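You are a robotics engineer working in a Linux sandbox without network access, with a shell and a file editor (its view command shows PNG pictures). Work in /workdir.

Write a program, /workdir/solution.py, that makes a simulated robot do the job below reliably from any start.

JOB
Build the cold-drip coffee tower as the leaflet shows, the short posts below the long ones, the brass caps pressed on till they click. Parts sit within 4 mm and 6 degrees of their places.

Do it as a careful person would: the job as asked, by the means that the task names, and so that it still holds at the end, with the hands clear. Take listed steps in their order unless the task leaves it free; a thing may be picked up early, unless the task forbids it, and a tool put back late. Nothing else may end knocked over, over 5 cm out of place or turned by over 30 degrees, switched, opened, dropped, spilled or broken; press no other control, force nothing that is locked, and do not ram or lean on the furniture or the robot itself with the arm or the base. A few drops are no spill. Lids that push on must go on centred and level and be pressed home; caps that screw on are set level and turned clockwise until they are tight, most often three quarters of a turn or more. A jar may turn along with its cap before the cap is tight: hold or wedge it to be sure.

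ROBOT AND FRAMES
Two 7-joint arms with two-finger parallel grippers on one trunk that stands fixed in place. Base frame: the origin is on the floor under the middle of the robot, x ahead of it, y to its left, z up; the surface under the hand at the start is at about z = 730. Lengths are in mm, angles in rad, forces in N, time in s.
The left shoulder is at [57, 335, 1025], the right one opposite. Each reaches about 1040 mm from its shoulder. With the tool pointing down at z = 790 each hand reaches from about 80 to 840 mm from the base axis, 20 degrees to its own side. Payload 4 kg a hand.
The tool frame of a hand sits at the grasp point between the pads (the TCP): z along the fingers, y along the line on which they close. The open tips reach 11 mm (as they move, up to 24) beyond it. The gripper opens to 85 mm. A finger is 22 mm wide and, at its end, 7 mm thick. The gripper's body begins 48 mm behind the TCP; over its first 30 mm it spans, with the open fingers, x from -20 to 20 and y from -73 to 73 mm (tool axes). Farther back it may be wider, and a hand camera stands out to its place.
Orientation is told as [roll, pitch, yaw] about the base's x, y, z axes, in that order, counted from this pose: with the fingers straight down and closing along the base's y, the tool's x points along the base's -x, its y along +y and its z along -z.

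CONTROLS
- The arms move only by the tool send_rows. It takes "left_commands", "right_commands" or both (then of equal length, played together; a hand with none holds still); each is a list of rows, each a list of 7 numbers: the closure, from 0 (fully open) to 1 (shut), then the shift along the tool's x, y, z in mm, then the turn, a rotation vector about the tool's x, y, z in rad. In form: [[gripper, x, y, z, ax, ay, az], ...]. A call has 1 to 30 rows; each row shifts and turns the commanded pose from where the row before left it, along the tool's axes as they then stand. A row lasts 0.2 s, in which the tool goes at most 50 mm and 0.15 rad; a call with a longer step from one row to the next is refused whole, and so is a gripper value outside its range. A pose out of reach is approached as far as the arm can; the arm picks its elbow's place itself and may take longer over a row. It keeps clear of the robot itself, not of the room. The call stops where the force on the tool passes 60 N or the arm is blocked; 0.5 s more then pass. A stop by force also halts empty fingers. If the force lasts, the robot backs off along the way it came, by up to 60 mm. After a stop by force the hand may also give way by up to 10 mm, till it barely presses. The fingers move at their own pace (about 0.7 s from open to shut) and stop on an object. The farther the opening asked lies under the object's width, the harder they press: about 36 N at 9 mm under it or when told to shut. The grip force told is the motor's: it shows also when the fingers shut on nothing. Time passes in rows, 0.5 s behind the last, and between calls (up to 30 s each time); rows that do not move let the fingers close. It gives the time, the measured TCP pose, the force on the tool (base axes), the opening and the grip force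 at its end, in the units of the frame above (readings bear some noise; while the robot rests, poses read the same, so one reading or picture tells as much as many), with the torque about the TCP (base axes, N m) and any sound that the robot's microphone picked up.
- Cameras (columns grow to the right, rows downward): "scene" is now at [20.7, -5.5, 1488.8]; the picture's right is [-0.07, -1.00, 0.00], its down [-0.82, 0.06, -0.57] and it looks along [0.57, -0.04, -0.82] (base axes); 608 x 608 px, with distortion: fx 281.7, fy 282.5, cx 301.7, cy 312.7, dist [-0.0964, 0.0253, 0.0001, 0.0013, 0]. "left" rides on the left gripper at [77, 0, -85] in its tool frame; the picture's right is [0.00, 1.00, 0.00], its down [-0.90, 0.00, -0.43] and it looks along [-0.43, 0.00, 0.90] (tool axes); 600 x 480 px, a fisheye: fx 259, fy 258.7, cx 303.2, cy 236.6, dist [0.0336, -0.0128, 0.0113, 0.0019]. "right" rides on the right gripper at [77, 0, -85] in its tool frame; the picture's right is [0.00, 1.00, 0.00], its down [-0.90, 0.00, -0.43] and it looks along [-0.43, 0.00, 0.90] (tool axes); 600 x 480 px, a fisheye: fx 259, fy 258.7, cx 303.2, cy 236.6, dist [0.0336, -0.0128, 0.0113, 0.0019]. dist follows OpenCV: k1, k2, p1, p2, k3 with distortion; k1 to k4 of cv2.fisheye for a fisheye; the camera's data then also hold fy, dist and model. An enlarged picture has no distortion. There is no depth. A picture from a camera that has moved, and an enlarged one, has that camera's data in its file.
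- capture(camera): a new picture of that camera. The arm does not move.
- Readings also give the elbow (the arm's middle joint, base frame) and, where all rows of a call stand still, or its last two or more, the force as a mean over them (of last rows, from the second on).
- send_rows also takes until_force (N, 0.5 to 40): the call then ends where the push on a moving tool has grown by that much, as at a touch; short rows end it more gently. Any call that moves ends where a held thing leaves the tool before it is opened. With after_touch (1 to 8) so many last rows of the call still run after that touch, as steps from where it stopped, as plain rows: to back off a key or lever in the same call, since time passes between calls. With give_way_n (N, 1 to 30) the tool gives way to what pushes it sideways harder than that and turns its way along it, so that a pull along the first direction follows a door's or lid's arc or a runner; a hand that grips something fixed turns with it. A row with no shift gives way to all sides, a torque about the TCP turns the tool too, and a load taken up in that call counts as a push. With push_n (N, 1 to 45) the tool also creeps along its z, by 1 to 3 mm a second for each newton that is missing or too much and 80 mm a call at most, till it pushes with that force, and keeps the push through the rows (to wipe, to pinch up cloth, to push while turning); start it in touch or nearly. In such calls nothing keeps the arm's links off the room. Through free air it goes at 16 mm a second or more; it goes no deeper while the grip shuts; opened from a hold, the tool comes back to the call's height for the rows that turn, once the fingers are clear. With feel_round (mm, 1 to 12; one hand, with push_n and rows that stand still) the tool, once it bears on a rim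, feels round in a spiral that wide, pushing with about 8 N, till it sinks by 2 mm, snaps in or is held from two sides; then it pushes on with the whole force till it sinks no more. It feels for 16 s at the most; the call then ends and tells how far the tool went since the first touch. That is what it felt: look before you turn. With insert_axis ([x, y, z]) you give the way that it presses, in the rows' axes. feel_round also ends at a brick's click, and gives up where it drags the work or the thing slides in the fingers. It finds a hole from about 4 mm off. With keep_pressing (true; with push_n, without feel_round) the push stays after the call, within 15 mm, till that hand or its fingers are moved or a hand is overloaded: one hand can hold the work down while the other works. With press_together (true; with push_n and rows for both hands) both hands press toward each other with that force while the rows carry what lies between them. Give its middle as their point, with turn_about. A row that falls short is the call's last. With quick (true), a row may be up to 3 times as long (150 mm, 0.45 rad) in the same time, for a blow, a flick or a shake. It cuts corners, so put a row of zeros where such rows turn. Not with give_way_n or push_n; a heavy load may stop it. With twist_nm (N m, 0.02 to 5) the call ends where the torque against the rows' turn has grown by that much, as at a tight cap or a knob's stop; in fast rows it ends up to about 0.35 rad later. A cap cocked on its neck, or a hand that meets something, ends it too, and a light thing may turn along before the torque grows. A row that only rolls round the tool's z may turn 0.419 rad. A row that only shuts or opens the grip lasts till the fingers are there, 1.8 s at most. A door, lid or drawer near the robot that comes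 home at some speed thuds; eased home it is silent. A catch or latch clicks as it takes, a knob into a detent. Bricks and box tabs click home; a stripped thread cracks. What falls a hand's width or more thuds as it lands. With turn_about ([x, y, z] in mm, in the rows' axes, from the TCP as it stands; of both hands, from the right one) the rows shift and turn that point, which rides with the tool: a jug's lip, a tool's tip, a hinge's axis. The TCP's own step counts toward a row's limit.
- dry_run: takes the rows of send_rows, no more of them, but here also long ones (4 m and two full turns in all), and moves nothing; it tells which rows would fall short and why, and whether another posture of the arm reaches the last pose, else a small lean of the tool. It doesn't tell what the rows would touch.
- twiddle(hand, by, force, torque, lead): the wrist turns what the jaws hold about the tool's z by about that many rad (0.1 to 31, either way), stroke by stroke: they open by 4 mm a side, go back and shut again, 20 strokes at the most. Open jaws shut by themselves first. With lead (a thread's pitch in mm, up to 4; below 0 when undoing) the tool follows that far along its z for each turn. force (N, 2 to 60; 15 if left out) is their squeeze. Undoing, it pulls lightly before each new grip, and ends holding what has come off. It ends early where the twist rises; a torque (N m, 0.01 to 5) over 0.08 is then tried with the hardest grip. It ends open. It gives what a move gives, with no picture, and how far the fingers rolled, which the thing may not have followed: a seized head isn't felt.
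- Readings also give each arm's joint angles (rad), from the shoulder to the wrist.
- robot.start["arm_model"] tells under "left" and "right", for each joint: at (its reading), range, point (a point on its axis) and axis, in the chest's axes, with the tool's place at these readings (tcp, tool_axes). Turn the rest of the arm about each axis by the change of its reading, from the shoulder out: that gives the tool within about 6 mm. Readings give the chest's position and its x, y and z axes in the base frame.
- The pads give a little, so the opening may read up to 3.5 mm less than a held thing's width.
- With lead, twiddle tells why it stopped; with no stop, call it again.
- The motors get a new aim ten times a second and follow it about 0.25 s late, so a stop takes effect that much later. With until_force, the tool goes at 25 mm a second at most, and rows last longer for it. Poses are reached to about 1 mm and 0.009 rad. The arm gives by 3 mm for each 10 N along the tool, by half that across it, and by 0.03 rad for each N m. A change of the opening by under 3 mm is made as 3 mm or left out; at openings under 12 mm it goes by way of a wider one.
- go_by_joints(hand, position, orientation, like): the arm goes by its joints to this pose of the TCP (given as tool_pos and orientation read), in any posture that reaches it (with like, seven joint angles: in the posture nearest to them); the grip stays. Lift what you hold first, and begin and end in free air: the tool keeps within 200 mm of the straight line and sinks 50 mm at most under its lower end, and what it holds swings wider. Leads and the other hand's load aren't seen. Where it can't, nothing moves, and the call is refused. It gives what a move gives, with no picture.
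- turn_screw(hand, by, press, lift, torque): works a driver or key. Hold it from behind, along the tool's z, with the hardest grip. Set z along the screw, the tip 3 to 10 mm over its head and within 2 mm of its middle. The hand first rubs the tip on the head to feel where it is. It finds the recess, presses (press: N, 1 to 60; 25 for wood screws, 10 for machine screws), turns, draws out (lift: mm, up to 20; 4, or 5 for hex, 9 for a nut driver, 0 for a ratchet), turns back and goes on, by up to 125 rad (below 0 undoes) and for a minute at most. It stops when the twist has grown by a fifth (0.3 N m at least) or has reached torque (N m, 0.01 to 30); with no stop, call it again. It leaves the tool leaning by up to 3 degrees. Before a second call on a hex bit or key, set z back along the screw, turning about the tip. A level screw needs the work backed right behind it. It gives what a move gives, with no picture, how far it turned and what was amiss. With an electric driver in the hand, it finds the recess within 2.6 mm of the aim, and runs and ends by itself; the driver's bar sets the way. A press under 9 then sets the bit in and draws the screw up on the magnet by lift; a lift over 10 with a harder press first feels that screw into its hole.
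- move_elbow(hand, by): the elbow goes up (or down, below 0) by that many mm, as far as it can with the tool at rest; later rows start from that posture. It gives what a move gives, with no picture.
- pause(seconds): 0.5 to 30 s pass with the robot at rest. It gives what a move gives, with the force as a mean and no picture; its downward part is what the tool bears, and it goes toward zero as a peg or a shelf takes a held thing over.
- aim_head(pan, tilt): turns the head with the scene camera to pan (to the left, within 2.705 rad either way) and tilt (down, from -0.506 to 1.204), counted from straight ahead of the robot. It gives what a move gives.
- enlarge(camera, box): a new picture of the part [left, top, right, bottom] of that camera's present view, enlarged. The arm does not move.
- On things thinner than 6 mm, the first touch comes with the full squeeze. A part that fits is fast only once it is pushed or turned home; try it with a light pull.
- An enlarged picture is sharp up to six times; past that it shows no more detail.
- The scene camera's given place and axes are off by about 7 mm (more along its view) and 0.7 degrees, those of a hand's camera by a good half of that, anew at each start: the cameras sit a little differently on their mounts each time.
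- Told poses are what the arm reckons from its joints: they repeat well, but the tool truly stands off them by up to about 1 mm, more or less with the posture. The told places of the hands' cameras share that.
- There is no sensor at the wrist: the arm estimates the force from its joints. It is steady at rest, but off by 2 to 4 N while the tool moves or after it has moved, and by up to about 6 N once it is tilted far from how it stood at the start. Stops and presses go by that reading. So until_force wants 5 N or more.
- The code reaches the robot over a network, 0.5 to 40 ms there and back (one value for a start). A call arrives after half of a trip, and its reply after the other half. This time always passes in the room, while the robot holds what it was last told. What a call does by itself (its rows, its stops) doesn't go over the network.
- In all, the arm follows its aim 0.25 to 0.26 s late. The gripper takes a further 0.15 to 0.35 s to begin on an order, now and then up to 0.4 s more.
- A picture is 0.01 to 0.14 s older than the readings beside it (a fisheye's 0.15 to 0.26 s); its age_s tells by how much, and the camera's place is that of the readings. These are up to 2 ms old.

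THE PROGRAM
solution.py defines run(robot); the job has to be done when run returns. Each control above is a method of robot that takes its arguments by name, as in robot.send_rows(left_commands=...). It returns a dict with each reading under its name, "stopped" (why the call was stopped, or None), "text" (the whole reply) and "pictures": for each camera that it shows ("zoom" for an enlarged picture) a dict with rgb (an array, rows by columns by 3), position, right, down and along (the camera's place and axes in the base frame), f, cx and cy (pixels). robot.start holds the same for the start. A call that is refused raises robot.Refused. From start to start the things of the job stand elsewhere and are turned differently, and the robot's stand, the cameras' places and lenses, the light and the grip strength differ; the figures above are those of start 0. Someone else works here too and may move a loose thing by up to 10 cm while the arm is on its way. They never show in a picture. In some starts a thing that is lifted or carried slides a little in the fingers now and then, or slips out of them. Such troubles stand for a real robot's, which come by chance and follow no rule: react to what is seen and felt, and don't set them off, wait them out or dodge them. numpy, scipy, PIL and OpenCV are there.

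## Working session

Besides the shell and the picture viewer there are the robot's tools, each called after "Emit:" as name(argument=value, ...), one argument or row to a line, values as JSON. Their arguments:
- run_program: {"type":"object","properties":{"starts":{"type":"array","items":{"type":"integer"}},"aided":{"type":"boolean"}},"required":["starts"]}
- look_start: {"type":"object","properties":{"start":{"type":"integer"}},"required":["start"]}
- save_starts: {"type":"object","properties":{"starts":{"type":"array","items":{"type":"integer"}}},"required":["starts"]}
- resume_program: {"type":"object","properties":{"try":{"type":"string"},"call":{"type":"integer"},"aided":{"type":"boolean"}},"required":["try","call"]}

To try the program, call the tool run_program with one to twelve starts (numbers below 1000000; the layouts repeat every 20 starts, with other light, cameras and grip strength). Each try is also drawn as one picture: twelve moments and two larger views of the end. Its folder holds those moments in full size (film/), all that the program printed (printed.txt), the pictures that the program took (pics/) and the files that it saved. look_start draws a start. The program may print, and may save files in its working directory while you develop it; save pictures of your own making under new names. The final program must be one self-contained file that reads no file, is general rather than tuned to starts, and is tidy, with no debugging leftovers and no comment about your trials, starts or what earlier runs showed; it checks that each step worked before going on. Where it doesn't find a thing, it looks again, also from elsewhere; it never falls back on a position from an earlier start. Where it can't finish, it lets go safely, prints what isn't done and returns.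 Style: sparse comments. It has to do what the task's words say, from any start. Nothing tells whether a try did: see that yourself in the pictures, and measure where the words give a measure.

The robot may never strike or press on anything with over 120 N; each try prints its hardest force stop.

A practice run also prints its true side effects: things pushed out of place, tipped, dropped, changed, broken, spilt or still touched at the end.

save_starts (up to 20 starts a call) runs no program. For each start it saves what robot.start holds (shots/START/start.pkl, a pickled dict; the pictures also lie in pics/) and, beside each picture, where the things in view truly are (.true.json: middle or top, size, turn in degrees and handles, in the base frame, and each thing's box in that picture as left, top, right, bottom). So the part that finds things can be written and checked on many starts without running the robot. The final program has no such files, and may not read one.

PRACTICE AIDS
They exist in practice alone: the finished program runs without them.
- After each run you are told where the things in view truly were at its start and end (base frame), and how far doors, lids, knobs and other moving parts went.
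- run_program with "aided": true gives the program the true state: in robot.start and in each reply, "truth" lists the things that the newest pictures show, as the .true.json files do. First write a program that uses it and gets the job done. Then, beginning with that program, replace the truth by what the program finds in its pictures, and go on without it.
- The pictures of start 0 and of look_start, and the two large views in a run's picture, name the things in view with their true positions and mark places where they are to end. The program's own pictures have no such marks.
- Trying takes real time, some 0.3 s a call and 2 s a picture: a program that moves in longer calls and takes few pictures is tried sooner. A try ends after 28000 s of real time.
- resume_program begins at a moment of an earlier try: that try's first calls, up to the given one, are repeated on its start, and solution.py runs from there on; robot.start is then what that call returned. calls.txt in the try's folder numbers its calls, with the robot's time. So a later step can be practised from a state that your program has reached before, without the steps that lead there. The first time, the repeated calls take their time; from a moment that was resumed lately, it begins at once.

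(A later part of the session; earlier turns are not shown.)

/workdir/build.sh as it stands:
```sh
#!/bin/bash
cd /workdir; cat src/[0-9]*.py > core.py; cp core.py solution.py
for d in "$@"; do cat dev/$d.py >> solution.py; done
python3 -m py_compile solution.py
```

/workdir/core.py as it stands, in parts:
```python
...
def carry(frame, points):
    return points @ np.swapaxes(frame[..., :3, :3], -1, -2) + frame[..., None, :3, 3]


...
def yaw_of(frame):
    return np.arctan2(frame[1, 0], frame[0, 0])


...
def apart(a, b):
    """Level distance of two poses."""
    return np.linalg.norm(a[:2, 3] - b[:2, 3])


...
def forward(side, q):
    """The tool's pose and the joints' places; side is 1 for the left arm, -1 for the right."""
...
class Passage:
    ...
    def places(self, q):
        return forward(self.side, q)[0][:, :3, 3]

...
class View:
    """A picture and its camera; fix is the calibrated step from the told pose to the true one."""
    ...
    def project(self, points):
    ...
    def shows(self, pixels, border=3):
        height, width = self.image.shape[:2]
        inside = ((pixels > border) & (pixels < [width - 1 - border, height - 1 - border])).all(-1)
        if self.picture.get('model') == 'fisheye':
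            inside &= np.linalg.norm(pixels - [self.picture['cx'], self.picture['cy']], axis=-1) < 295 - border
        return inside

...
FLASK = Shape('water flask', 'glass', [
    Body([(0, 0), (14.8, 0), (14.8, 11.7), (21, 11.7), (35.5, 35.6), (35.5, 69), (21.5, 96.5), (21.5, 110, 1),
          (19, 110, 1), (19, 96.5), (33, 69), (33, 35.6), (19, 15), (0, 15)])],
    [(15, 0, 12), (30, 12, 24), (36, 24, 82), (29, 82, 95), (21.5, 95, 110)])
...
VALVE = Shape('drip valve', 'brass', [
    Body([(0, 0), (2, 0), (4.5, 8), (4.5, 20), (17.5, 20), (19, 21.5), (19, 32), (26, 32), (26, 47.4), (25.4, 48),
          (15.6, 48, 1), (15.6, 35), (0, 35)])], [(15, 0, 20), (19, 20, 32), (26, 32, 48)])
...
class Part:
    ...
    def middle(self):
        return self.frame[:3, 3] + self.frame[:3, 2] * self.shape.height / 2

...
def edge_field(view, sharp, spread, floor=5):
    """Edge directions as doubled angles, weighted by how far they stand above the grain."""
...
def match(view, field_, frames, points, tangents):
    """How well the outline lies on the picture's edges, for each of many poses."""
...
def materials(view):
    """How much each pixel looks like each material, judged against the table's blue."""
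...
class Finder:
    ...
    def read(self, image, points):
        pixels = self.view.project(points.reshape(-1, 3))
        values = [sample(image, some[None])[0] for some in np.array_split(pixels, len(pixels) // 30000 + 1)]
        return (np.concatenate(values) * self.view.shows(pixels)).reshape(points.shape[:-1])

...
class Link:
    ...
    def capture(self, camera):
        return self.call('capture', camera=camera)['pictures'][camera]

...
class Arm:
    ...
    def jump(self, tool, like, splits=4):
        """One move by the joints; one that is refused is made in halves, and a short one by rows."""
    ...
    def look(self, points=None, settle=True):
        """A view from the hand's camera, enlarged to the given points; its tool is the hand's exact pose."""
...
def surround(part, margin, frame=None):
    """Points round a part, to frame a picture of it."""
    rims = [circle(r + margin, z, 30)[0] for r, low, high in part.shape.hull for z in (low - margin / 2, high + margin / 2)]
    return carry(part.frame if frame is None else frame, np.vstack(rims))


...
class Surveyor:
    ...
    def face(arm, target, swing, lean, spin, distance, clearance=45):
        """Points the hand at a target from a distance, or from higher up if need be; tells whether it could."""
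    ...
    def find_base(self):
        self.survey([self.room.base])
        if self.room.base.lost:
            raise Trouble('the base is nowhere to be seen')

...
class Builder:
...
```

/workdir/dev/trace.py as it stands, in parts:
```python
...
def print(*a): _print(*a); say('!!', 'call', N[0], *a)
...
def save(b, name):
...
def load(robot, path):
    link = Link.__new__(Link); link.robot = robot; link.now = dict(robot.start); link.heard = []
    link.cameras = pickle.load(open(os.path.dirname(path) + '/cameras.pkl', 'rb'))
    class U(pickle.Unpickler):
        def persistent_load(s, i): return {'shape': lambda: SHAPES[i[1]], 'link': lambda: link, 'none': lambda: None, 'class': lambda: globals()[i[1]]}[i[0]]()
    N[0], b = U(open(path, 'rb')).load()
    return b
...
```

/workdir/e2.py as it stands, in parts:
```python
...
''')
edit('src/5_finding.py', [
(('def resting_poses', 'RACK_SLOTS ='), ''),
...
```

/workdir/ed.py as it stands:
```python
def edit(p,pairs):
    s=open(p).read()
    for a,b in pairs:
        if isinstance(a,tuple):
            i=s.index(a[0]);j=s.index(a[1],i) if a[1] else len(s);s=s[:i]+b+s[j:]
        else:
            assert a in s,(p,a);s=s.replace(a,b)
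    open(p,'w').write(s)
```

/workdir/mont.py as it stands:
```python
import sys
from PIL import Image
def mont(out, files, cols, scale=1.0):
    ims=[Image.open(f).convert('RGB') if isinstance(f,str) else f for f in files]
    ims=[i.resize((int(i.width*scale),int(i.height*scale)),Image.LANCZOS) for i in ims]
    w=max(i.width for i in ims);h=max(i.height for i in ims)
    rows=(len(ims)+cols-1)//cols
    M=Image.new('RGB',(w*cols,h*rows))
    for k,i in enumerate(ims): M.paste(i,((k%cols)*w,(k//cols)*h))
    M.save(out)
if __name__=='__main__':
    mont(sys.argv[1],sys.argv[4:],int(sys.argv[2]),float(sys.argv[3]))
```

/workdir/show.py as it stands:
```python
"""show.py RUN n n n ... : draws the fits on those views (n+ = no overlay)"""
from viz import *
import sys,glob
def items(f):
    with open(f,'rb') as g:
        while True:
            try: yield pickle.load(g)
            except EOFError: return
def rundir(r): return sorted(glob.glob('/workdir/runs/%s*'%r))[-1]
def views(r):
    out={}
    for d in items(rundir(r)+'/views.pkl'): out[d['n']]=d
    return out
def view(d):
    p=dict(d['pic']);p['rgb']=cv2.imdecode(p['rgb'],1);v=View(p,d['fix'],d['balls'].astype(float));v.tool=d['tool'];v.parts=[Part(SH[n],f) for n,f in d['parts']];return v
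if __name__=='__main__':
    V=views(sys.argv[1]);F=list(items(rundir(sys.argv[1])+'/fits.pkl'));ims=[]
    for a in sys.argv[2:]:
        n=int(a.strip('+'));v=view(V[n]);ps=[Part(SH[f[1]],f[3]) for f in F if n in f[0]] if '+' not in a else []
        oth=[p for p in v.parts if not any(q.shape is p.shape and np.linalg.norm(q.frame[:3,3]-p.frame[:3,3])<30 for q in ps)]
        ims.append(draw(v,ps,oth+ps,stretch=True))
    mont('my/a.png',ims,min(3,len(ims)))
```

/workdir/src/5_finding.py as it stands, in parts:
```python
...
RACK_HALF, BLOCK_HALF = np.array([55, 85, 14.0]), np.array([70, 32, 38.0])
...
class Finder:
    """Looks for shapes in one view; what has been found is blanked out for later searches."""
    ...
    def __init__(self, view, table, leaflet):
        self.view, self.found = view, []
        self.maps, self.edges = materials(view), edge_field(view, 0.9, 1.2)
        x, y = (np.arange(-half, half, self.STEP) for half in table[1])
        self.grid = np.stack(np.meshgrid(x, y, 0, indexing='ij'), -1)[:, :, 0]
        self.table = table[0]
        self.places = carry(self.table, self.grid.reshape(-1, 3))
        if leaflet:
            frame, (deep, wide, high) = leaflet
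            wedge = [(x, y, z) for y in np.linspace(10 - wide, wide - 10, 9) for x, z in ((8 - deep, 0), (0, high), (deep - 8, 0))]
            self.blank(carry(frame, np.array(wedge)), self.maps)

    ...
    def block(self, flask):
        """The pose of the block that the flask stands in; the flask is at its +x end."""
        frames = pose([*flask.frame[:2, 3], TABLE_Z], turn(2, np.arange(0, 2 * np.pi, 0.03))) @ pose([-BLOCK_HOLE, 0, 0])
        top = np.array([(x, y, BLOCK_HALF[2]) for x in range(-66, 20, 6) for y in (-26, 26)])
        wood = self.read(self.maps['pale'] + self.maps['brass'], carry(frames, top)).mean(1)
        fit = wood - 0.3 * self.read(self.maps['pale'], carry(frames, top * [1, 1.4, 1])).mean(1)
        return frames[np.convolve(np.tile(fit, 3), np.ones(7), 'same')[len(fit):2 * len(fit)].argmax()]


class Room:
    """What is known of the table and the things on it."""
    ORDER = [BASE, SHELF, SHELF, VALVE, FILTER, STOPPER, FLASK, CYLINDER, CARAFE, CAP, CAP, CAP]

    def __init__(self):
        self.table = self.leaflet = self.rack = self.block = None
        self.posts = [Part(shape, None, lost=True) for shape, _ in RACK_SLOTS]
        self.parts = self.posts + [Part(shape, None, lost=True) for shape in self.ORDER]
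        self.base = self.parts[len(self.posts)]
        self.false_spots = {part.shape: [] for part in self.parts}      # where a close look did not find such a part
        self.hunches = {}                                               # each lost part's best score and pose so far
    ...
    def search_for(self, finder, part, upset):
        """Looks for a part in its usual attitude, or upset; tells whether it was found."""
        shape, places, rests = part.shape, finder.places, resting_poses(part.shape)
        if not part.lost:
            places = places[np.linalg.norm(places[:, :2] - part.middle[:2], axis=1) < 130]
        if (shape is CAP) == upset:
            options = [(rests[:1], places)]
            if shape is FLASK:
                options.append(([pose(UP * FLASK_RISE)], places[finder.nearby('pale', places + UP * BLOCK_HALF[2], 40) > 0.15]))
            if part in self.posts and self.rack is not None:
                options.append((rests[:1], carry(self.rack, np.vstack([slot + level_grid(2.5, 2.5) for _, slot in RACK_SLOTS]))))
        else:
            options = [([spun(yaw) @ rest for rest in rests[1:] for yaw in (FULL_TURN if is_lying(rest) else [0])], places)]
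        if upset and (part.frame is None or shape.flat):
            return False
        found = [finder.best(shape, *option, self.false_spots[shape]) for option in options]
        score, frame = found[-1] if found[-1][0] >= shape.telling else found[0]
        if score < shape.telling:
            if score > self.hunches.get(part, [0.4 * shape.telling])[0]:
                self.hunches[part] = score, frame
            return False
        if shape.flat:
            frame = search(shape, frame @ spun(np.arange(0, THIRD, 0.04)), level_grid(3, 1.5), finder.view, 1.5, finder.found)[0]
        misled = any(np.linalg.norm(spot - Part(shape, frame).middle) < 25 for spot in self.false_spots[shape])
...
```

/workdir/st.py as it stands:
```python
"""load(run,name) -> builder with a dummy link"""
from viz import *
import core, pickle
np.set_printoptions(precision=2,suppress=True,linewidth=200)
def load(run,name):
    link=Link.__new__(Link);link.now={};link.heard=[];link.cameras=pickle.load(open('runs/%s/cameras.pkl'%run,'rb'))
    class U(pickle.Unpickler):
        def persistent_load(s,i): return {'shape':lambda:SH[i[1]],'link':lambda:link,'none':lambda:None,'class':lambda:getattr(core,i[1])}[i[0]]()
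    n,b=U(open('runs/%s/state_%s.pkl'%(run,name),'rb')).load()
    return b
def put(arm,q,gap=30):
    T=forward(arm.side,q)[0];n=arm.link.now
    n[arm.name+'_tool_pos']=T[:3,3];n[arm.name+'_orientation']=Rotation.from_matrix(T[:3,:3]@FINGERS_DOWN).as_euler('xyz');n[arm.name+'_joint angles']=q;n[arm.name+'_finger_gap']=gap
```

```bash
cd /workdir && ls my | head -50; ls runs/00[1-4]*; python3 - <<'EOF'
import json
d=json.load(open('/workdir/shots/0/pics/000_scene.true.json'));print(type(d), list(d)[:10] if isinstance(d,dict) else '');print(json.dumps(d)[:2500])
EOF
```

```text
a.png
b.png
fix0.npy
fix0left.npy
fix0right.npy
overviews.pkl
p1.txt
p2.txt
scenes.pkl
top.txt
runs/001_start0:
calls.txt
film.png
pics
printed.txt
solution.py

runs/003_start0:
calls.txt
film.png
log.pkl
printed.txt
solution.py

runs/004_start0:
calls.txt
film.png
log.pkl
printed.txt
solution.py
<class 'dict'> ['time_s', 'things']
{"time_s": 0.0, "things": [{"name": "tower base", "centre": [640.0, -45.0, 749.0], "size": [176.0, 176.0, 38.0], "yaw": -90.0, "tilt": 0, "foot_top_z": [730.0, 768.0], "box": [273, 267, 324, 310]}, {"name": "glass carafe", "centre": [494.0, -209.0, 773.0], "size": [68.0, 68.0, 86.0], "yaw": -103.0, "tilt": 0, "foot_top_z": [730.0, 816.0], "box": [342, 300, 364, 331]}, {"name": "short post", "centre": [478.0, 220.0, 808.0], "size": [20.0, 20.0, 128.0], "yaw": -84.0, "tilt": 0, "foot_top_z": [744.0, 872.0], "box": [203, 307, 219, 334]}, {"name": "short post", "centre": [484.0, 160.0, 808.0], "size": [20.0, 20.0, 128.0], "yaw": -84.0, "tilt": 0, "foot_top_z": [744.0, 872.0], "box": [225, 304, 238, 332]}, {"name": "short post", "centre": [491.0, 100.0, 808.0], "size": [20.0, 20.0, 128.0], "yaw": -84.0, "tilt": 0, "foot_top_z": [744.0, 872.0], "box": [246, 301, 257, 329]},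 {"name": "round shelf", "centre": [705.0, 170.0, 736.0], "size": [170.0, 170.0, 12.0], "yaw": -75.0, "tilt": 0, "foot_top_z": [730.0, 742.0], "box": [212, 259, 261, 297]}, {"name": "long post", "centre": [537.0, 226.0, 828.0], "size": [20.0, 20.0, 168.0], "yaw": -84.0, "tilt": 0, "foot_top_z": [744.0, 912.0], "box": [199, 281, 219, 319]}, {"name": "long post", "centre": [544.0, 166.0, 828.0], "size": [20.0, 20.0, 168.0], "yaw": -84.0, "tilt": 0, "foot_top_z": [744.0, 912.0], "box": [221, 277, 237, 316]}, {"name": "long post", "centre": [551.0, 107.0, 828.0], "size": [20.0, 20.0, 168.0], "yaw": -84.0, "tilt": 0, "foot_top_z": [744.0, 912.0], "box": [243, 274, 255, 313]}, {"name": "round shelf", "centre": [678.0, -253.0, 736.0], "size": [170.0, 170.0, 12.0], "yaw": -112.0, "tilt": 0, "foot_top_z": [730.0, 742.0], "box": [332, 259, 380, 297]}, {"name": "glass cylinder", "centre": [480.0, -60.0, 775.0], "size": [54.0, 54.0, 90.0], "yaw": 80.0, "tilt": 0, "foot_top_z": [730.0, 820.0], "box": [297, 305, 316, 334]}, {"name": "coffee filter", "centre": [631.0, -492.0, 772.0], "size": [46.0, 46.0, 85.0], "yaw": -9.0, "tilt": 0, "foot_top_z": [730.0, 815.0], "box": [417, 268, 433, 290]}, {"name": "drip valve", "centre": [506.0, -307.0, 754.0], "size": [52.0, 52.0, 48.0], "yaw": -166.0, "tilt": 0, "foot_top_z": [730.0, 778.0], "box": [375, 303, 392, 319]}, {"name": "water flask", "centre": [687.0, -415.0, 811.0], "size": [72.0, 72.0, 110.0], "yaw": -90.0, "tilt": 0, "foot_top_z": [756.0, 866.0], "box": [392, 242, 417, 272]}, {"name": "flask stopper", "centre": [507.0, -396.0, 745.0], "size": [50.0, 50.0
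```

```bash
cd /workdir && mkdir -p keep && cp solution.py keep/trace_solution.py && cat > solution.py <<'EOF'
import numpy as np
from PIL import Image
def run(robot):
    robot.go_by_joints(hand='left', position=[701.5, 459, 1305.8], orientation=[0, -1.0, 0.2]) if False else None
    robot.aim_head(pan=0.2, tilt=0.75)
    robot.pause(seconds=1)
    p = robot.capture(camera='scene')['pictures']['scene']
    Image.fromarray(np.uint8(p['rgb'])).save('whole.png')
EOF
cp keep/trace_solution.py solution.py; python3 - <<'EOF'
import sys;sys.path.insert(0,'/workdir')
from st import *
from show import views,view,items
from PIL import Image
# close hand views that show the leaflet
best=[]
for run in ['025_start66','025_start68','025_start72']:
    b=load(run,'0');F,h=b.room.leaflet
    c=carry(F,np.array([[-95,-h[1],0],[-95,h[1],0],[0,h[1],300],[0,-h[1],300]]))
    for d in items('runs/%s/views.pkl'%run):
        v=view(d);px=v.project(c)
        if v.shows(px,-20).all(): best.append((cv2.contourArea(np.float32(px)),run,d['n'],d['arm'],v,px))
    best=sorted(best,key=lambda b:-b[0])[:3]
print([b[:4] for b in best])
a,run,n,arm,v,px=best[0];x0,y0=np.int32(px.min(0)).clip(0);x1,y1=np.int32(px.max(0))
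Image.fromarray(np.uint8(v.picture['rgb'])[y0:y1,x0:x1]).resize(((x1-x0)*2,(y1-y0)*2),Image.LANCZOS).save('my/a.png')
EOF
```

```text
[]Traceback (most recent call last):
  File "<stdin>", line 15, in <module>
IndexError: list index out of range
```

```bash
cd /workdir && ls runs/001_start0/pics | head -40; head -30 runs/001_start0/solution.py; ls *.png 2>/dev/null
```

```text
001_zoom.png
import numpy as np
from PIL import Image
def run(robot):
    print({k:v for k,v in robot.start.items() if k not in('pictures',)})
    for i,b in enumerate([[165,150,295,280],[168,155,232,219],[226,155,290,219],[170,195,234,259],[226,195,290,259],[180,240,280,340],[260,245,360,345],[340,235,440,335]]):
        r=robot.enlarge(camera='scene',box=b)
        print(r['text'])
        print({k:v for k,v in r['pictures']['zoom'].items() if k!='rgb'}, r['pictures']['zoom']['rgb'].shape)
```

```bash
cd /workdir && cat > dev/leaflet.py <<'EOF'

from PIL import Image
def build(self):
    for arm in self.arms: arm.jump(forward(arm.side, arm.rest)[0], arm.rest)
    self.surveyor.find_base()
    F, h = self.room.leaflet; arm = self.arms[0]
    target = carry(F, np.array([[-50, 0, 120.]]))[0]
    print(self.surveyor.face(arm, target, 0, 1.5, 1, 170, clearance=40))
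    c = carry(F, np.array([[-95, -h[1], 0], [-95, h[1], 0], [0, h[1], 310], [0, -h[1], 310]]))
    mid = c.mean(0)
    Image.fromarray(np.uint8(arm.look(c).picture['rgb'])).save('leaf.png')
    for k in range(4):
        Image.fromarray(np.uint8(arm.look(np.array([mid - 0.1 * (c[k] - mid), c[k]])).picture['rgb'])).save('leaf%d.png' % k)
Builder.build = build
EOF
./build.sh leaflet
```

```text
(no output)
```

Emit:
run_program(
  starts=[66],
  aided=true,
)

```text
start 66: the program ran to its end; ended at 38 s after 17 calls; force stops 0; side effects: none; picture: runs/026_start66/film.png
truly, at the start (base frame, mm): tower base middle [606.0, -2.0, 749.0], turned 1.0 degrees; glass carafe middle [636.0, -189.0, 773.0], turned 164.0 degrees; short post middle [530.0, 266.0, 808.0], turned -87.0 degrees; short post middle [534.0, 206.0, 808.0], turned -87.0 degrees; short post middle [537.0, 146.0, 808.0], turned -87.0 degrees; round shelf middle [741.0, 250.0, 736.0], turned -81.0 degrees; long post middle [590.0, 269.0, 828.0], turned -87.0 degrees; long post middle [593.0, 209.0, 828.0], turned -87.0 degrees; long post middle [597.0, 149.0, 828.0], turned -87.0 degrees; round shelf middle [887.0, -154.0, 736.0], turned 148.0 degrees; glass cylinder middle [545.0, -150.0, 775.0], turned -91.0 degrees; coffee filter middle [650.0, -284.0, 772.0], turned 129.0 degrees; drip valve middle [617.0, -401.0, 754.0], turned 118.0 degrees; water flask middle [858.0, -338.0, 811.0], turned -90.0 degrees; flask stopper middle [517.0, -395.0, 745.0], turned 86.0 degrees; brass cap middle [541.0, 332.0, 739.0], turned 19.0 degrees
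truly, at the end (base frame, mm): tower base middle [606.0, -2.0, 749.0], turned 1.0 degrees; glass carafe middle [636.0, -189.0, 773.0], turned 164.0 degrees; short post middle [530.0, 266.0, 808.0], turned -87.0 degrees; short post middle [534.0, 206.0, 808.0], turned -87.0 degrees; short post middle [537.0, 146.0, 808.0], turned -87.0 degrees; round shelf middle [741.0, 250.0, 736.0], turned -81.0 degrees; long post middle [590.0, 269.0, 828.0], turned -87.0 degrees; long post middle [593.0, 209.0, 828.0], turned -87.0 degrees; long post middle [597.0, 149.0, 828.0], turned -87.0 degrees; round shelf middle [887.0, -154.0, 736.0], turned 148.0 degrees; glass cylinder middle [545.0, -150.0, 775.0], turned -91.0 degrees; coffee filter middle [650.0, -284.0, 772.0], turned 129.0 degrees; drip valve middle [617.0, -401.0, 754.0], turned 118.0 degrees; water flask middle [858.0, -338.0, 811.0], turned -90.0 degrees; flask stopper middle [517.0, -395.0, 745.0], turned 86.0 degrees; brass cap middle [541.0, 332.0, 739.0], turned 19.0 degrees
True
The tower is built.
```

```bash
cd /workdir && ./build.sh && python3 mont.py my/a.png 2 1 runs/026_start66/leaf3.png runs/026_start66/leaf2.png runs/026_start66/leaf0.png runs/026_start66/leaf1.png; ls runs/026_start66
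```

```text
calls.txt
film
film.png
leaf.png
leaf0.png
leaf1.png
leaf2.png
leaf3.png
pics
printed.txt
solution.py
```

View /workdir/my/a.png

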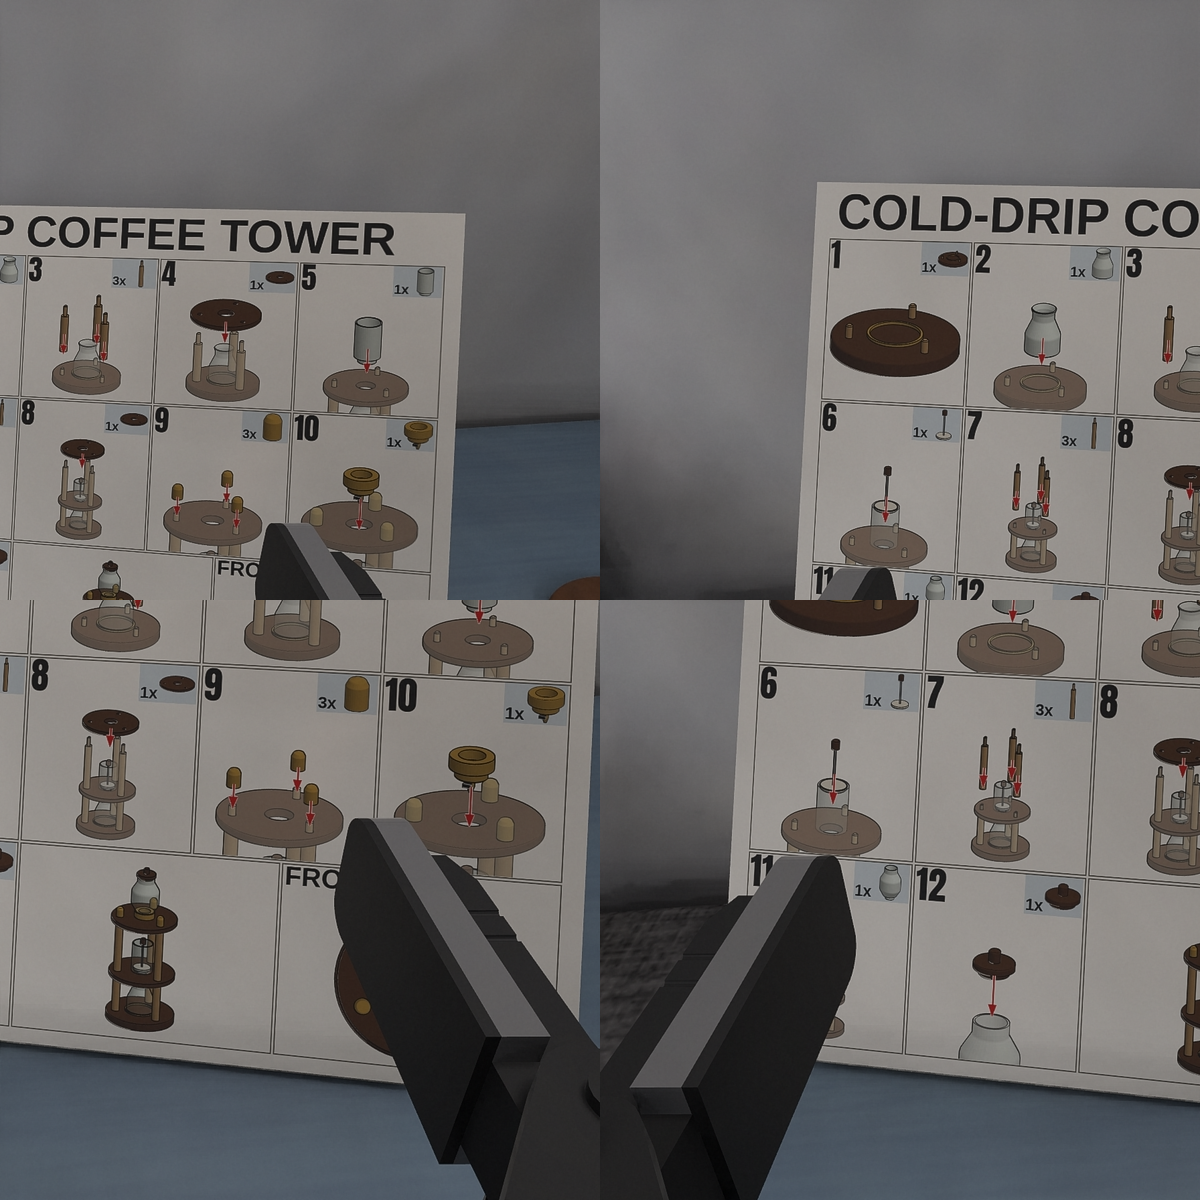

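Emit:
look_start(
  start=66,
)

```text
clock: 0.0
left_tool_pos: [496.2, 222.1, 1023.6]
left_orientation: [0.0, -0.002, -0.002]
left_ft_force: [0.0, 0.0, 0.0]
left_wrist_torque: [0.0, 0.0, 0.0]
left_finger_gap: 85.2
left_grasp_force: 0.1
left_joint angles: [-0.192, 0.433, -0.654, 1.475, 0.267, 1.323, 2.66]
left_elbow: [228.9, 369.1, 1408.2]
right_tool_pos: [524.9, -140.4, 992.9]
right_orientation: [0.0, 0.002, 0.0]
right_ft_force: [0.0, 0.0, 0.0]
right_wrist_torque: [0.0, 0.0, 0.0]
right_finger_gap: 85.2
right_grasp_force: 0.0
right_joint angles: [-0.003, 0.593, -0.681, 1.349, 0.37, 1.328, 2.461]
right_elbow: [292.0, -337.9, 1375.8]
chest position: [0.1, -0.2, 1024.6]
chest axes: [[1.0, -0.0004, 0.0], [0.0004, 1.0, 0.0], [0.0, 0.0, 1.0]]
head pan, tilt: [0.014, 0.862]
pictures: runs/027_start66/pics/000_scene.png, runs/027_start66/pics/000_right.png, runs/027_start66/pics/000_left.png
```

```bash
cd /workdir && ls start0 start0/pics; python3 - <<'EOF'
import sys;sys.path.insert(0,'/workdir')
from st import *
from show import views,view,items
from PIL import Image
ims=[]
for run in ['025_start66','025_start70','025_start72','025_start68']:
    F=[f for f in items('runs/%s/fits.pkl'%run) if f[1]=='drip valve'];V=views(run)
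    for f in F[:1]+F[3:5]:
        v=view(V[f[0][0]]);px=v.project(surround(Part(VALVE,f[3]),8));x0,y0=np.int32(px.min(0)).clip(0);x1,y1=np.int32(px.max(0))
        im=np.float32(v.picture['rgb'])[y0:y1,x0:x1];ims.append(Image.fromarray(np.uint8(255*(im/im.max())**0.7)).resize((300,300)))
        print(run,f[0],[o['yaw'] for o in V[f[0][0]]['truth'] if o['name']=='drip valve'],np.degrees(np.arctan2(*(v.eye-f[3][:3,3])[1::-1])).round())
im=Image.open('runs/026_start66/leaf0.png');ims.append(im.crop((400,75,570,245)).resize((300,300),Image.LANCZOS))
ims.append(im.crop((80,250,220,390)).resize((300,300),Image.LANCZOS))
mont('my/a.png',ims,4)
EOF
```

```text
start0:
pics

start0/pics:
000_left.json
000_left.png
000_right.json
000_right.png
000_scene.json
000_scene.png
025_start66 [444] [118.0] 163.0
025_start66 [451] [118.0] -63.0
025_start66 [454] [-148.0] 31.0
025_start70 [468] [18.0] 51.0
025_start70 [475] [18.0] -117.0
025_start70 [478] [-157.0] 68.0
025_start72 [543] [169.0] 148.0
025_start72 [550] [168.0] 148.0
025_start72 [553] [154.0] 133.0
025_start68 [511] [-69.0] 171.0
025_start68 [518] [-69.0] -10.0
025_start68 [522] [81.0] 142.0
```

View /workdir/my/a.png

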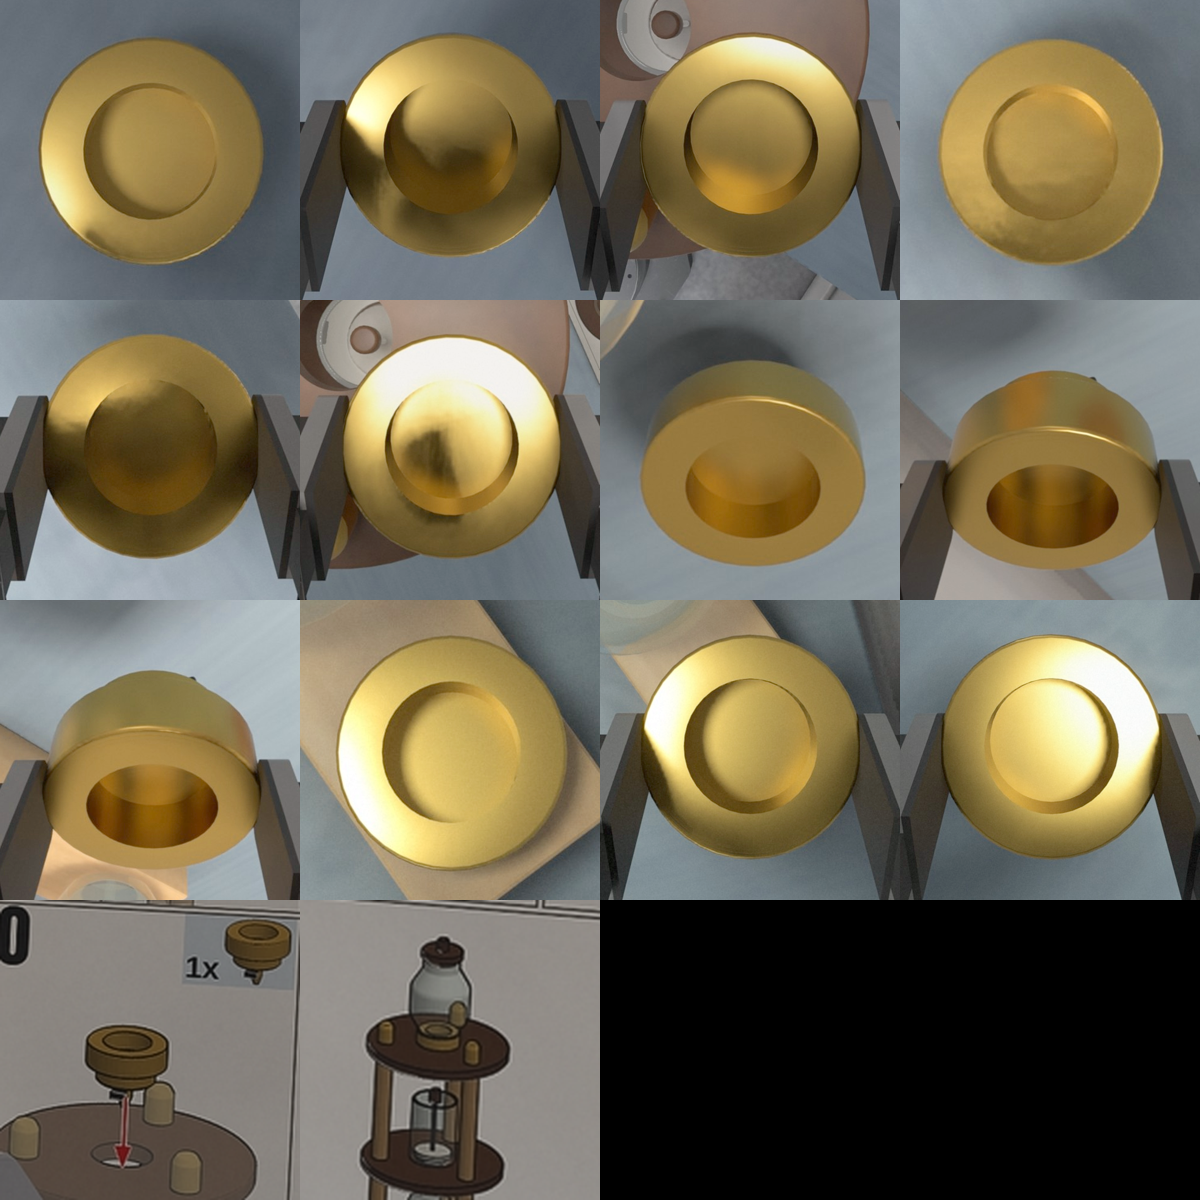

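View /workdir/runs/027_start66/pics/000_scene.png

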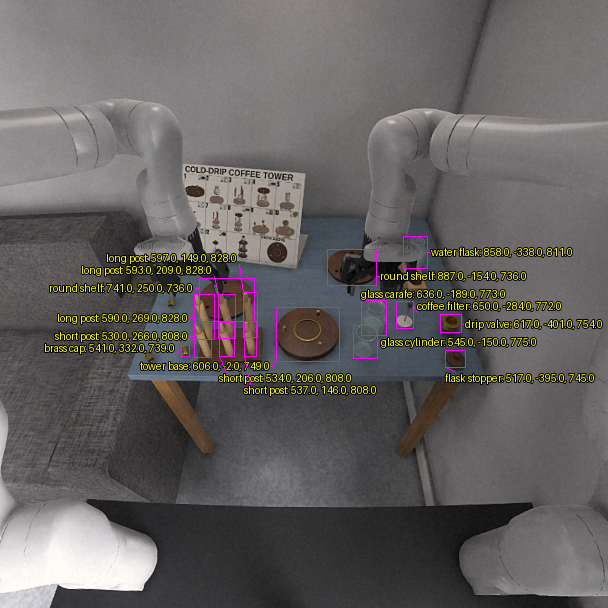

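```bash
cd /workdir && python3 - <<'EOF'
import json,collections
Y=collections.defaultdict(list)
for s in range(20):
    T={}
    for c in('scene','left','right'):
        for o in json.load(open(f'shots/{s}/pics/000_{c}.true.json'))['things']: T[(o['name'],tuple(o['centre']))]=o
    for (n,c),o in T.items():
        if 'post' not in n: Y[n+(' (block)' if n=='drip valve' and c[2]>757 else '')].append(int(o['yaw']))
for n,y in Y.items(): print(n,sorted(y))
print(set(k for o in T.values() for k in o))
EOF
```

```text
tower base [-96, -93, -92, -92, -92, -91, -91, -91, -90, -90, -90, -90, -90, -90, -90, -90, -87, -86, -86, 1]
glass carafe [-132, -116, -103, -99, -98, -75, -48, -23, -13, 29, 66, 69, 106, 111, 111, 113, 141, 153, 164, 173]
round shelf [-179, -179, -178, -177, -163, -115, -115, -112, -110, -105, -103, -93, -92, -89, -89, -88, -88, -87, -87, -86, -85, -84, -81, -80, -80, -80, -78, -77, -75, -75, -75, -15, 2, 2, 6, 9, 21, 111, 148, 172]
glass cylinder [-162, -162, -161, -111, -103, -95, -93, -91, -74, -67, -60, 16, 37, 44, 54, 63, 80, 85, 126, 141]
coffee filter [-158, -102, -70, -42, -32, -9, -4, 7, 37, 48, 61, 83, 117, 125, 126, 128, 129, 153, 160, 167]
drip valve [-166, -51, -1, 14, 18, 86, 106, 118, 169, 178]
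water flask [-117, -112, -98, -95, -92, -91, -91, -91, -90, -90, -90, -90, -90, -89, -88, -88, -88, -82, -73, -69]
flask stopper [-166, -153, -142, -121, -92, -90, -80, -80, -60, -57, -57, -22, 8, 19, 30, 86, 90, 103, 124, 137]
brass cap [-168, -162, -160, -158, -136, -111, -94, -56, -49, -4, 1, 19, 74, 89, 101, 152, 153, 155, 169, 174]
drip valve (block) [-117, -98, -95, -92, -91, -88, -88, -82, -73, -69]
{'yaw', 'box', 'centre', 'foot_top_z', 'size', 'name', 'tilt'}
```

```bash
cd /workdir; python3 -m pyflakes solution.py 2>&1 | head; python3 - <<'EOF'
import ast,re,collections
s=open('/workdir/solution.py').read();t=ast.parse(s)
names=set()
for n in ast.walk(t):
    if isinstance(n,(ast.FunctionDef,ast.ClassDef)): names.add(n.name)
    if isinstance(n,ast.Name) and isinstance(n.ctx,ast.Store): names.add(n.id)
    if isinstance(n,ast.Attribute) and isinstance(n.ctx,ast.Store): names.add(n.attr)
    if isinstance(n,ast.alias): names.add(n.asname or n.name)
c=collections.Counter(re.findall(r'\w+',s))
print('once:',[n for n in names if c[n]==1])
for f in ast.walk(t):
    if isinstance(f,ast.FunctionDef):
        used={n.id for n in ast.walk(f) if isinstance(n,ast.Name) and isinstance(n.ctx,ast.Load)}
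        st={n.id for n in ast.walk(f) if isinstance(n,ast.Name) and isinstance(n.ctx,ast.Store)}|{a.arg for a in f.args.args+f.args.kwonlyargs}
        u=st-used-{'_','self'}
        if u: print(f.name,u)
L=[len(l) for l in s.split('\n')];print(len(L),max(L),sum(l>120 for l in L),sum(l>130 for l in L))
EOF
grep -n "#" solution.py | grep -v "# ----" | cut -c1-170
```

```text
python3.13: No module named pyflakes
once: ['run']
get_ready {'attempt'}
2174 135 47 7
492:    hull: list                                      # cylinders (radius, low, high) that enclose it
493:    holes: list = field(default_factory=list)       # (place, radius) of further round edges
598:    lost: bool = False      # it is not at its frame, or has none yet
599:    rough: bool = False     # it may lie otherwise than its frame has it
600:    taken: bool = False     # it has been in a hand
1088:        self.false_spots = {part.shape: [] for part in self.parts}      # where a close look did not find such a part
1089:        self.hunches = {}                                               # each lost part's best score and pose so far
1257:        self.load = self.hold = self.grip = None        # the part in the fingers, its pose in the tool frame, its grip
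1424:    height: float           # of the grasp point on the part's axis
1425:    depth: float            # how far the finger tips reach past that point
1426:    leans: tuple            # angles in degrees between the fingers and the axis
1427:    spare: float = 7        # room on each side of the open fingers
1428:    offset: float = 0       # of the grasp point along the line of closing
1454:# Where else the fingers can close on a part that only has to be moved on the table: widths and heights.
1491:    mouth: np.ndarray       # points on the rims or pins that it has to meet
1504:    on_part: np.ndarray     # the tool's pose in the part's frame
1505:    posture: np.ndarray     # for the look before the grasp
1655:# The views of the base that calibrate a hand's camera: change of heading, lean, spin, distance.
1839:    height: float           # of the part's foot over the table
1840:    depth: float            # how far it goes into or over what takes it
1841:    takers: list            # the steps whose parts take it; BASE for the base
1842:    post: int = None        # which of the three post places it has
1851:# Where a part that sticks is tried next: ahead of the hand and to its left.
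```

```bash
cd /workdir && cat > t36.py <<'EOF'
from st import *
from show import views,view,items,rundir
import sys,glob
ims=[]
for run in sorted(r.split('/')[-1] for r in glob.glob('runs/02[0125]_*')+glob.glob('runs/01[78]_*')):
    b=load(run,'0');R=b.room;valve,flask=(next(p for p in R.parts if p.shape is s) for s in(VALVE,FLASK))
    sc=[]
    for d in items('runs/%s/views.pkl'%run):
        if d['arm']=='scene':
            sc.append(d)
            if len(sc)==2: break
    T={o['name']:o for o in sc[1]['truth']}
    if 'water flask' not in T or 'drip valve' not in T: print(run,'?');continue
    ty=T['water flask']['yaw']+90;e=(np.degrees(yaw_of(R.block))-ty+180)%360-180 if R.block is not None else None
    print(run,'block yaw err',None if e is None else round(e),'valve z',valve.frame[2,3],T['drip valve']['centre'][2]-24,'dist %.0f'%apart(valve.frame,flask.frame),'flask err',(flask.middle-T['water flask']['centre']).round())
EOF
python3 t36.py
```

```text
017_start28 block yaw err 5 valve z 736.0 736.0 dist 69 flask err [-3.  0.  0.]
017_start29 block yaw err 4 valve z 736.0 736.0 dist 68 flask err [-1.  2.  0.]
017_start30 block yaw err -8 valve z 730.0 730.0 dist 215 flask err [-4. -2.  0.]
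017_start31 block yaw err 3 valve z 736.0 736.0 dist 65 flask err [-2.  0.  0.]
018_start32 block yaw err -4 valve z 730.0 730.0 dist 100 flask err [-3. -0.  0.]
018_start33 block yaw err 1 valve z 730.0 730.0 dist 253 flask err [-1.  2.  0.]
018_start34 block yaw err None valve z 730.0 736.0 dist 102 flask err [ 30. -17. -26.]
018_start36 block yaw err 4 valve z 736.0 736.0 dist 70 flask err [-1. -1.  0.]
020_start41 block yaw err -7 valve z 730.0 730.0 dist 178 flask err [-0. -4.  0.]
020_start42 block yaw err -7 valve z 730.0 730.0 dist 135 flask err [2. 0. 0.]
020_start43 block yaw err -5 valve z 730.0 730.0 dist 166 flask err [-2.  1.  0.]
020_start44 block yaw err 2 valve z 736.0 736.0 dist 68 flask err [-1. -0.  0.]
021_start45 block yaw err 5 valve z 736.0 736.0 dist 69 flask err [-2.  1.  0.]
021_start46 block yaw err -2 valve z 730.0 730.0 dist 249 flask err [0. 2. 0.]
021_start47 block yaw err 4 valve z 736.0 736.0 dist 68 flask err [-2.  2.  0.]
021_start48 block yaw err -49 valve z 730.0 736.0 dist 72 flask err [1. 0. 0.]
021_start49 block yaw err 5 valve z 736.0 736.0 dist 68 flask err [2. 1. 0.]
021_start50 block yaw err -6 valve z 730.0 730.0 dist 211 flask err [-5.  1.  0.]
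021_start51 block yaw err 4 valve z 736.0 736.0 dist 68 flask err [-0.  0.  0.]
021_start52 block yaw err -4 valve z 730.0 730.0 dist 95 flask err [6. 0. 0.]
022_start53 block yaw err -1 valve z 730.0 730.0 dist 248 flask err [-6.  4.  0.]
022_start54 block yaw err 2 valve z 736.0 736.0 dist 64 flask err [-3.  4.  0.]
022_start55 block yaw err -4 valve z 730.0 730.0 dist 75 flask err [1. 0. 0.]
022_start56 block yaw err 5 valve z 736.0 736.0 dist 67 flask err [-2.  0.  0.]
022_start57 block yaw err 3 valve z 736.0 736.0 dist 70 flask err [-11.   1.   0.]
022_start58 block yaw err -4 valve z 730.0 730.0 dist 163 flask err [-2. -0.  0.]
022_start59 block yaw err 3 valve z 736.0 736.0 dist 68 flask err [-2.  2.  0.]
022_start60 block yaw err -6 valve z 730.0 730.0 dist 210 flask err [-2.  0.  0.]
025_start65 block yaw err 4 valve z 736.0 736.0 dist 72 flask err [-2.  1.  0.]
025_start66 block yaw err -4 valve z 730.0 730.0 dist 248 flask err [-2. -1.  0.]
025_start67 block yaw err 5 valve z 736.0 736.0 dist 68 flask err [4. 0. 0.]
025_start68 block yaw err -49 valve z 730.0 736.0 dist 72 flask err [-3. -0.  0.]
025_start69 block yaw err 4 valve z 736.0 736.0 dist 68 flask err [-1.  0.  0.]
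025_start70 block yaw err -8 valve z 730.0 730.0 dist 215 flask err [ 1. -0.  0.]
025_start71 block yaw err 3 valve z 736.0 736.0 dist 65 flask err [-2.  1.  0.]
025_start72 block yaw err -4 valve z 730.0 730.0 dist 95 flask err [4. 0. 0.]
```

```bash
cd /workdir && cat > t37.py <<'EOF'
from st import *
from show import views,view,items,rundir
import sys,glob
def scene2(run):
    sc=[]
    for d in items('runs/%s/views.pkl'%run):
        if d['arm']=='scene':
            sc.append(d)
            if len(sc)==2: return d
if __name__=='__main__':
  ims=[]
  for run in ['025_start68','018_start34','022_start54','025_start70']:
    b=load(run,'0');R=b.room;d=scene2(run);v=View(view(d).picture,b.surveyor.scene_fix)
    T={o['name']:o for o in d['truth']};c=np.array(T['water flask']['centre']);u,w=np.int32(v.project(c[None]-[30,0,30])[0])
    m=materials(v);sl=np.s_[max(w-130,0):w+130,max(u-130,0):u+130]
    im=np.uint8(v.picture['rgb']).copy()
    ims+=[Image.fromarray(im[sl]).resize((390,390)),Image.fromarray(np.uint8(255*np.dstack([m['pale'],m['brass'],m['glass']]))[sl]).resize((390,390))]
  mont('my/a.png',ims,4)
EOF
python3 t37.py; grep -E "flask|valve" runs/018_start34/log.txt | cut -c1-170 | head -20
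```

```text
  STOCK 2s ['short post LOST', 'flask stopper [ 509. -378.  745.] lying', 'water flask [ 707. -412.  785.]']
PLAN drip valve [ 644. -370.  730.] right cost 1.9 w52 lean 25 head -59 4s
    locate 289 drip valve [ 639.  -365.1  730. ] moved [-5.4  4.5  0. ] rot [0. 0. 0.] 0.86 ERR [-0.   1.9 -6. ] tilt 0/0
    settle 291 drip valve [ 639.2 -364.   730. ] moved [0.2 1.2 0. ] rot [0. 0. 0.] 0.54 ERR [ 0.2  3.  -6. ] tilt 0/0
    TRUE new place #294 drip valve [ 642. -366.  760.] tilt 0 from nearest 3
    TRUE new place #294 water flask [ 709. -399.  811.] tilt 0 from nearest 4
    settle 294 drip valve [ 641.7 -362.7  730. ] moved [2.5 1.2 0. ] rot [0.2 0.2 2.3] 0.43 ERR [-0.2  3.2 -6. ] tilt 0/0
    SLID 296 drip valve [ 641.4 -366.1  790.3] moved [ 0.4 -2.2  5.9] rot [-0.1 -0.1  0. ] 0.43 0.53 0.87 0.87 ERR [0.4 0.8 0.3] tilt 0/0
    hold 298 drip valve [ 550.1 -212.4  786.5] moved [ 0. -0.  0.] rot [-0.  0.  0.] 0.90 0.90 0.90 0.90 ERR [0.2 0.6 0.5] tilt 0/0
    hold 301 drip valve [ 550.8 -261.8  772.7] moved [ 0. -0.  0.] rot [-0.  0.  0.] 0.89 0.89 0.89 0.89 ERR [-0.2  1.2 -0.3] tilt 0/0
    hold 305 drip valve [ 550.6 -262.9  729.8] moved [ 0. -0.  0.] rot [ 0. -0.  0.] 0.89 0.89 0.89 0.89 ERR [ 0.5  1.1 -0.2] tilt 0/0
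  SEATED drip valve left -0.3 off nominal [0. 0.]
    TRUE new place #308 drip valve [ 550. -264.  754.] tilt 0 from nearest 136
    fit 308 drip valve [ 550.2 -262.5  730. ] moved [-0.9  0.3  0. ] rot [ 0.  0. -0.] 0.97 ERR [0.2 1.5 0. ] tilt 0/0
PLAN water flask [ 707. -412.  730.] right cost 3.9 w71 lean 60 head -90 4s
    locate 311 water flask [ 707.  -407.4  730. ] moved [-0.1  4.3  0. ] rot [0. 0. 0.] 0.23 ERR [ -1.   -8.4 -26. ] tilt 0/0
!! call 311 Trouble: the water flask is not where it was.
  STOCK 2s ['water flask [ 707. -397.  811.]']
PLAN water flask [ 707. -397.  756.] right cost 4.6 w71 lean 70 head -30 3s
    locate 325 water flask [ 707.3 -397.5  756. ] moved [ 0.2 -0.8  0. ] rot [0. 0. 0.] 0.72 ERR [-0.7  1.5  0. ] tilt 0/0
```

View /workdir/my/a.png

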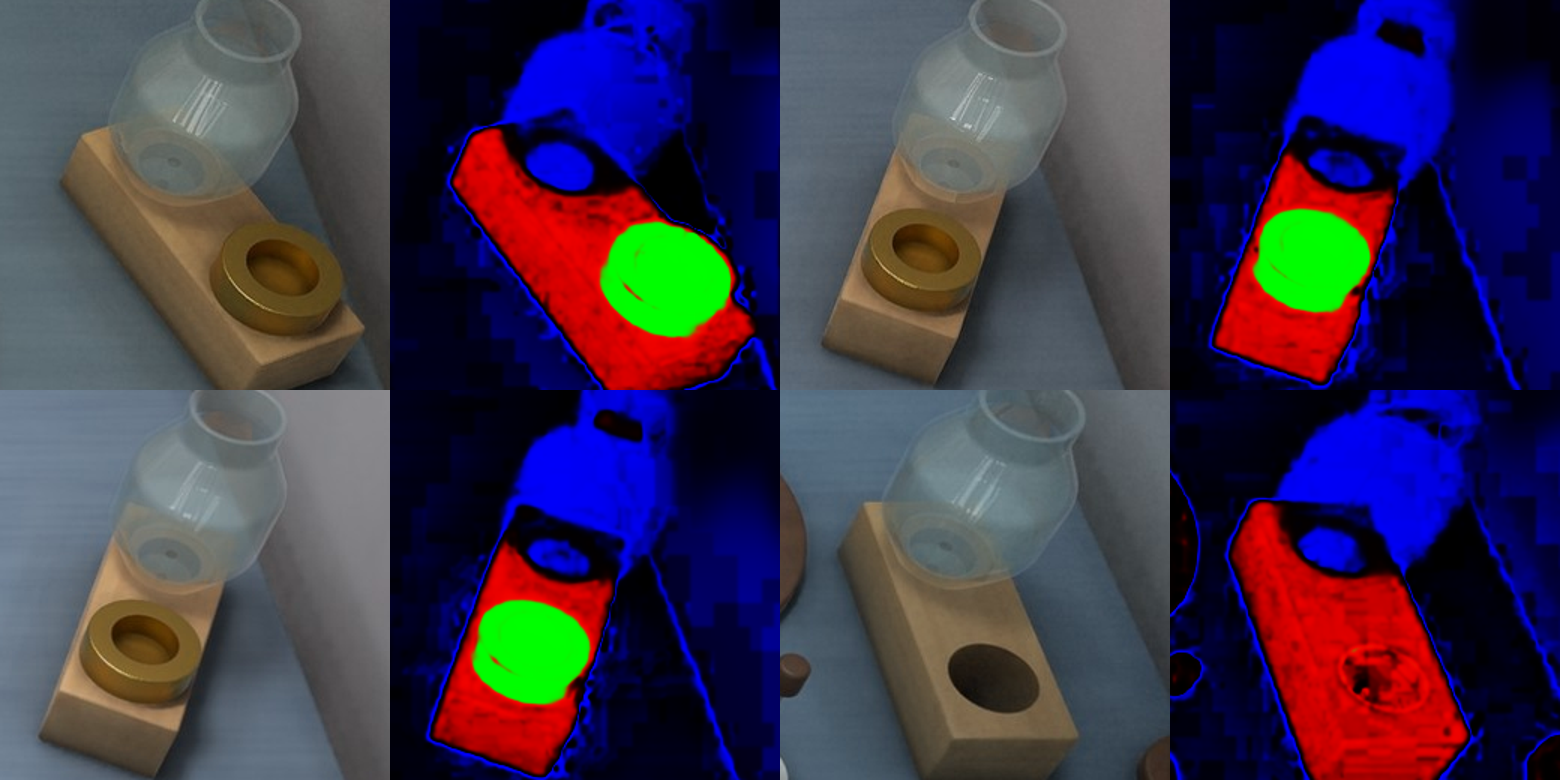

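```bash
cd /workdir && python3 - <<'EOF'
from ed import edit
edit('src/5_finding.py',[
(("        top = np.array([(x, y, BLOCK_HALF[2]) for x in range(-66, 20, 6)","\n\nclass Room:"),
'''        long, wide, high = BLOCK_HALF
        sides = [(x, y, high) for x in np.arange(-long, 10, 5) for y in (-wide, wide)]
        end = [(-long, y, high) for y in np.arange(-wide, wide, 5)]
        points, tangents = np.array(sides + end), np.array([(1, 0, 0)] * len(sides) + [(0, 1, 0)] * len(end))
        wood = self.read(self.wood, carry(frames, np.vstack([points * [0.9, 0.8, z] for z in (0.2, 1)]))).mean(1)
        return frames[(wood + 0.5 * match(self.view, self.edges, frames, points, tangents)).argmax()]
'''),
("""        self.maps, self.edges = materials(view), edge_field(view, 0.9, 1.2)
""","""        self.maps, self.edges = materials(view), edge_field(view, 0.9, 1.2)
        self.wood = self.maps['pale'] + self.maps['brass']
"""),
("""            places = places[np.linalg.norm(places[:, :2] - part.middle[:2], axis=1) < 130]
""","""            places = places[np.linalg.norm(places[:, :2] - part.middle[:2], axis=1) < 130]
        if not len(places) or (upset and (part.frame is None or shape.flat)):
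            return False
"""),
("""        if upset and (part.frame is None or shape.flat):
            return False
        found =""","""        found ="""),
])
EOF
./build.sh; cat > t36.py <<'EOF'
from st import *
from show import views,view,items,rundir
from t37 import scene2
import sys,glob
out=[]
for run in sorted(r.split('/')[-1] for r in glob.glob('runs/02[0125]_*')):
    b=load(run,'0');R=b.room;valve,flask=(next(p for p in R.parts if p.shape is s) for s in(VALVE,FLASK))
    d=scene2(run);T={o['name']:o for o in d['truth']};f=Finder(View(view(d).picture,b.surveyor.scene_fix),R.table,R.leaflet)
    ty=T['water flask']['yaw']+90;out.append((run[-2:],round((np.degrees(yaw_of(f.block(flask)))-ty+180)%360-180)))
print(out)
EOF
python3 t36.py
```

```text
[('41', -3), ('42', -1), ('43', -2), ('44', -1), ('45', -1), ('46', -2), ('47', 0), ('48', 3), ('49', 0), ('50', -2), ('51', 1), ('52', -1), ('53', 1), ('54', 2), ('55', -2), ('56', -2), ('57', 3), ('58', -3), ('59', 0), ('60', -2), ('65', 2), ('66', -2), ('67', 0), ('68', 1), ('69', 0), ('70', -2), ('71', -1), ('72', -2)]
```

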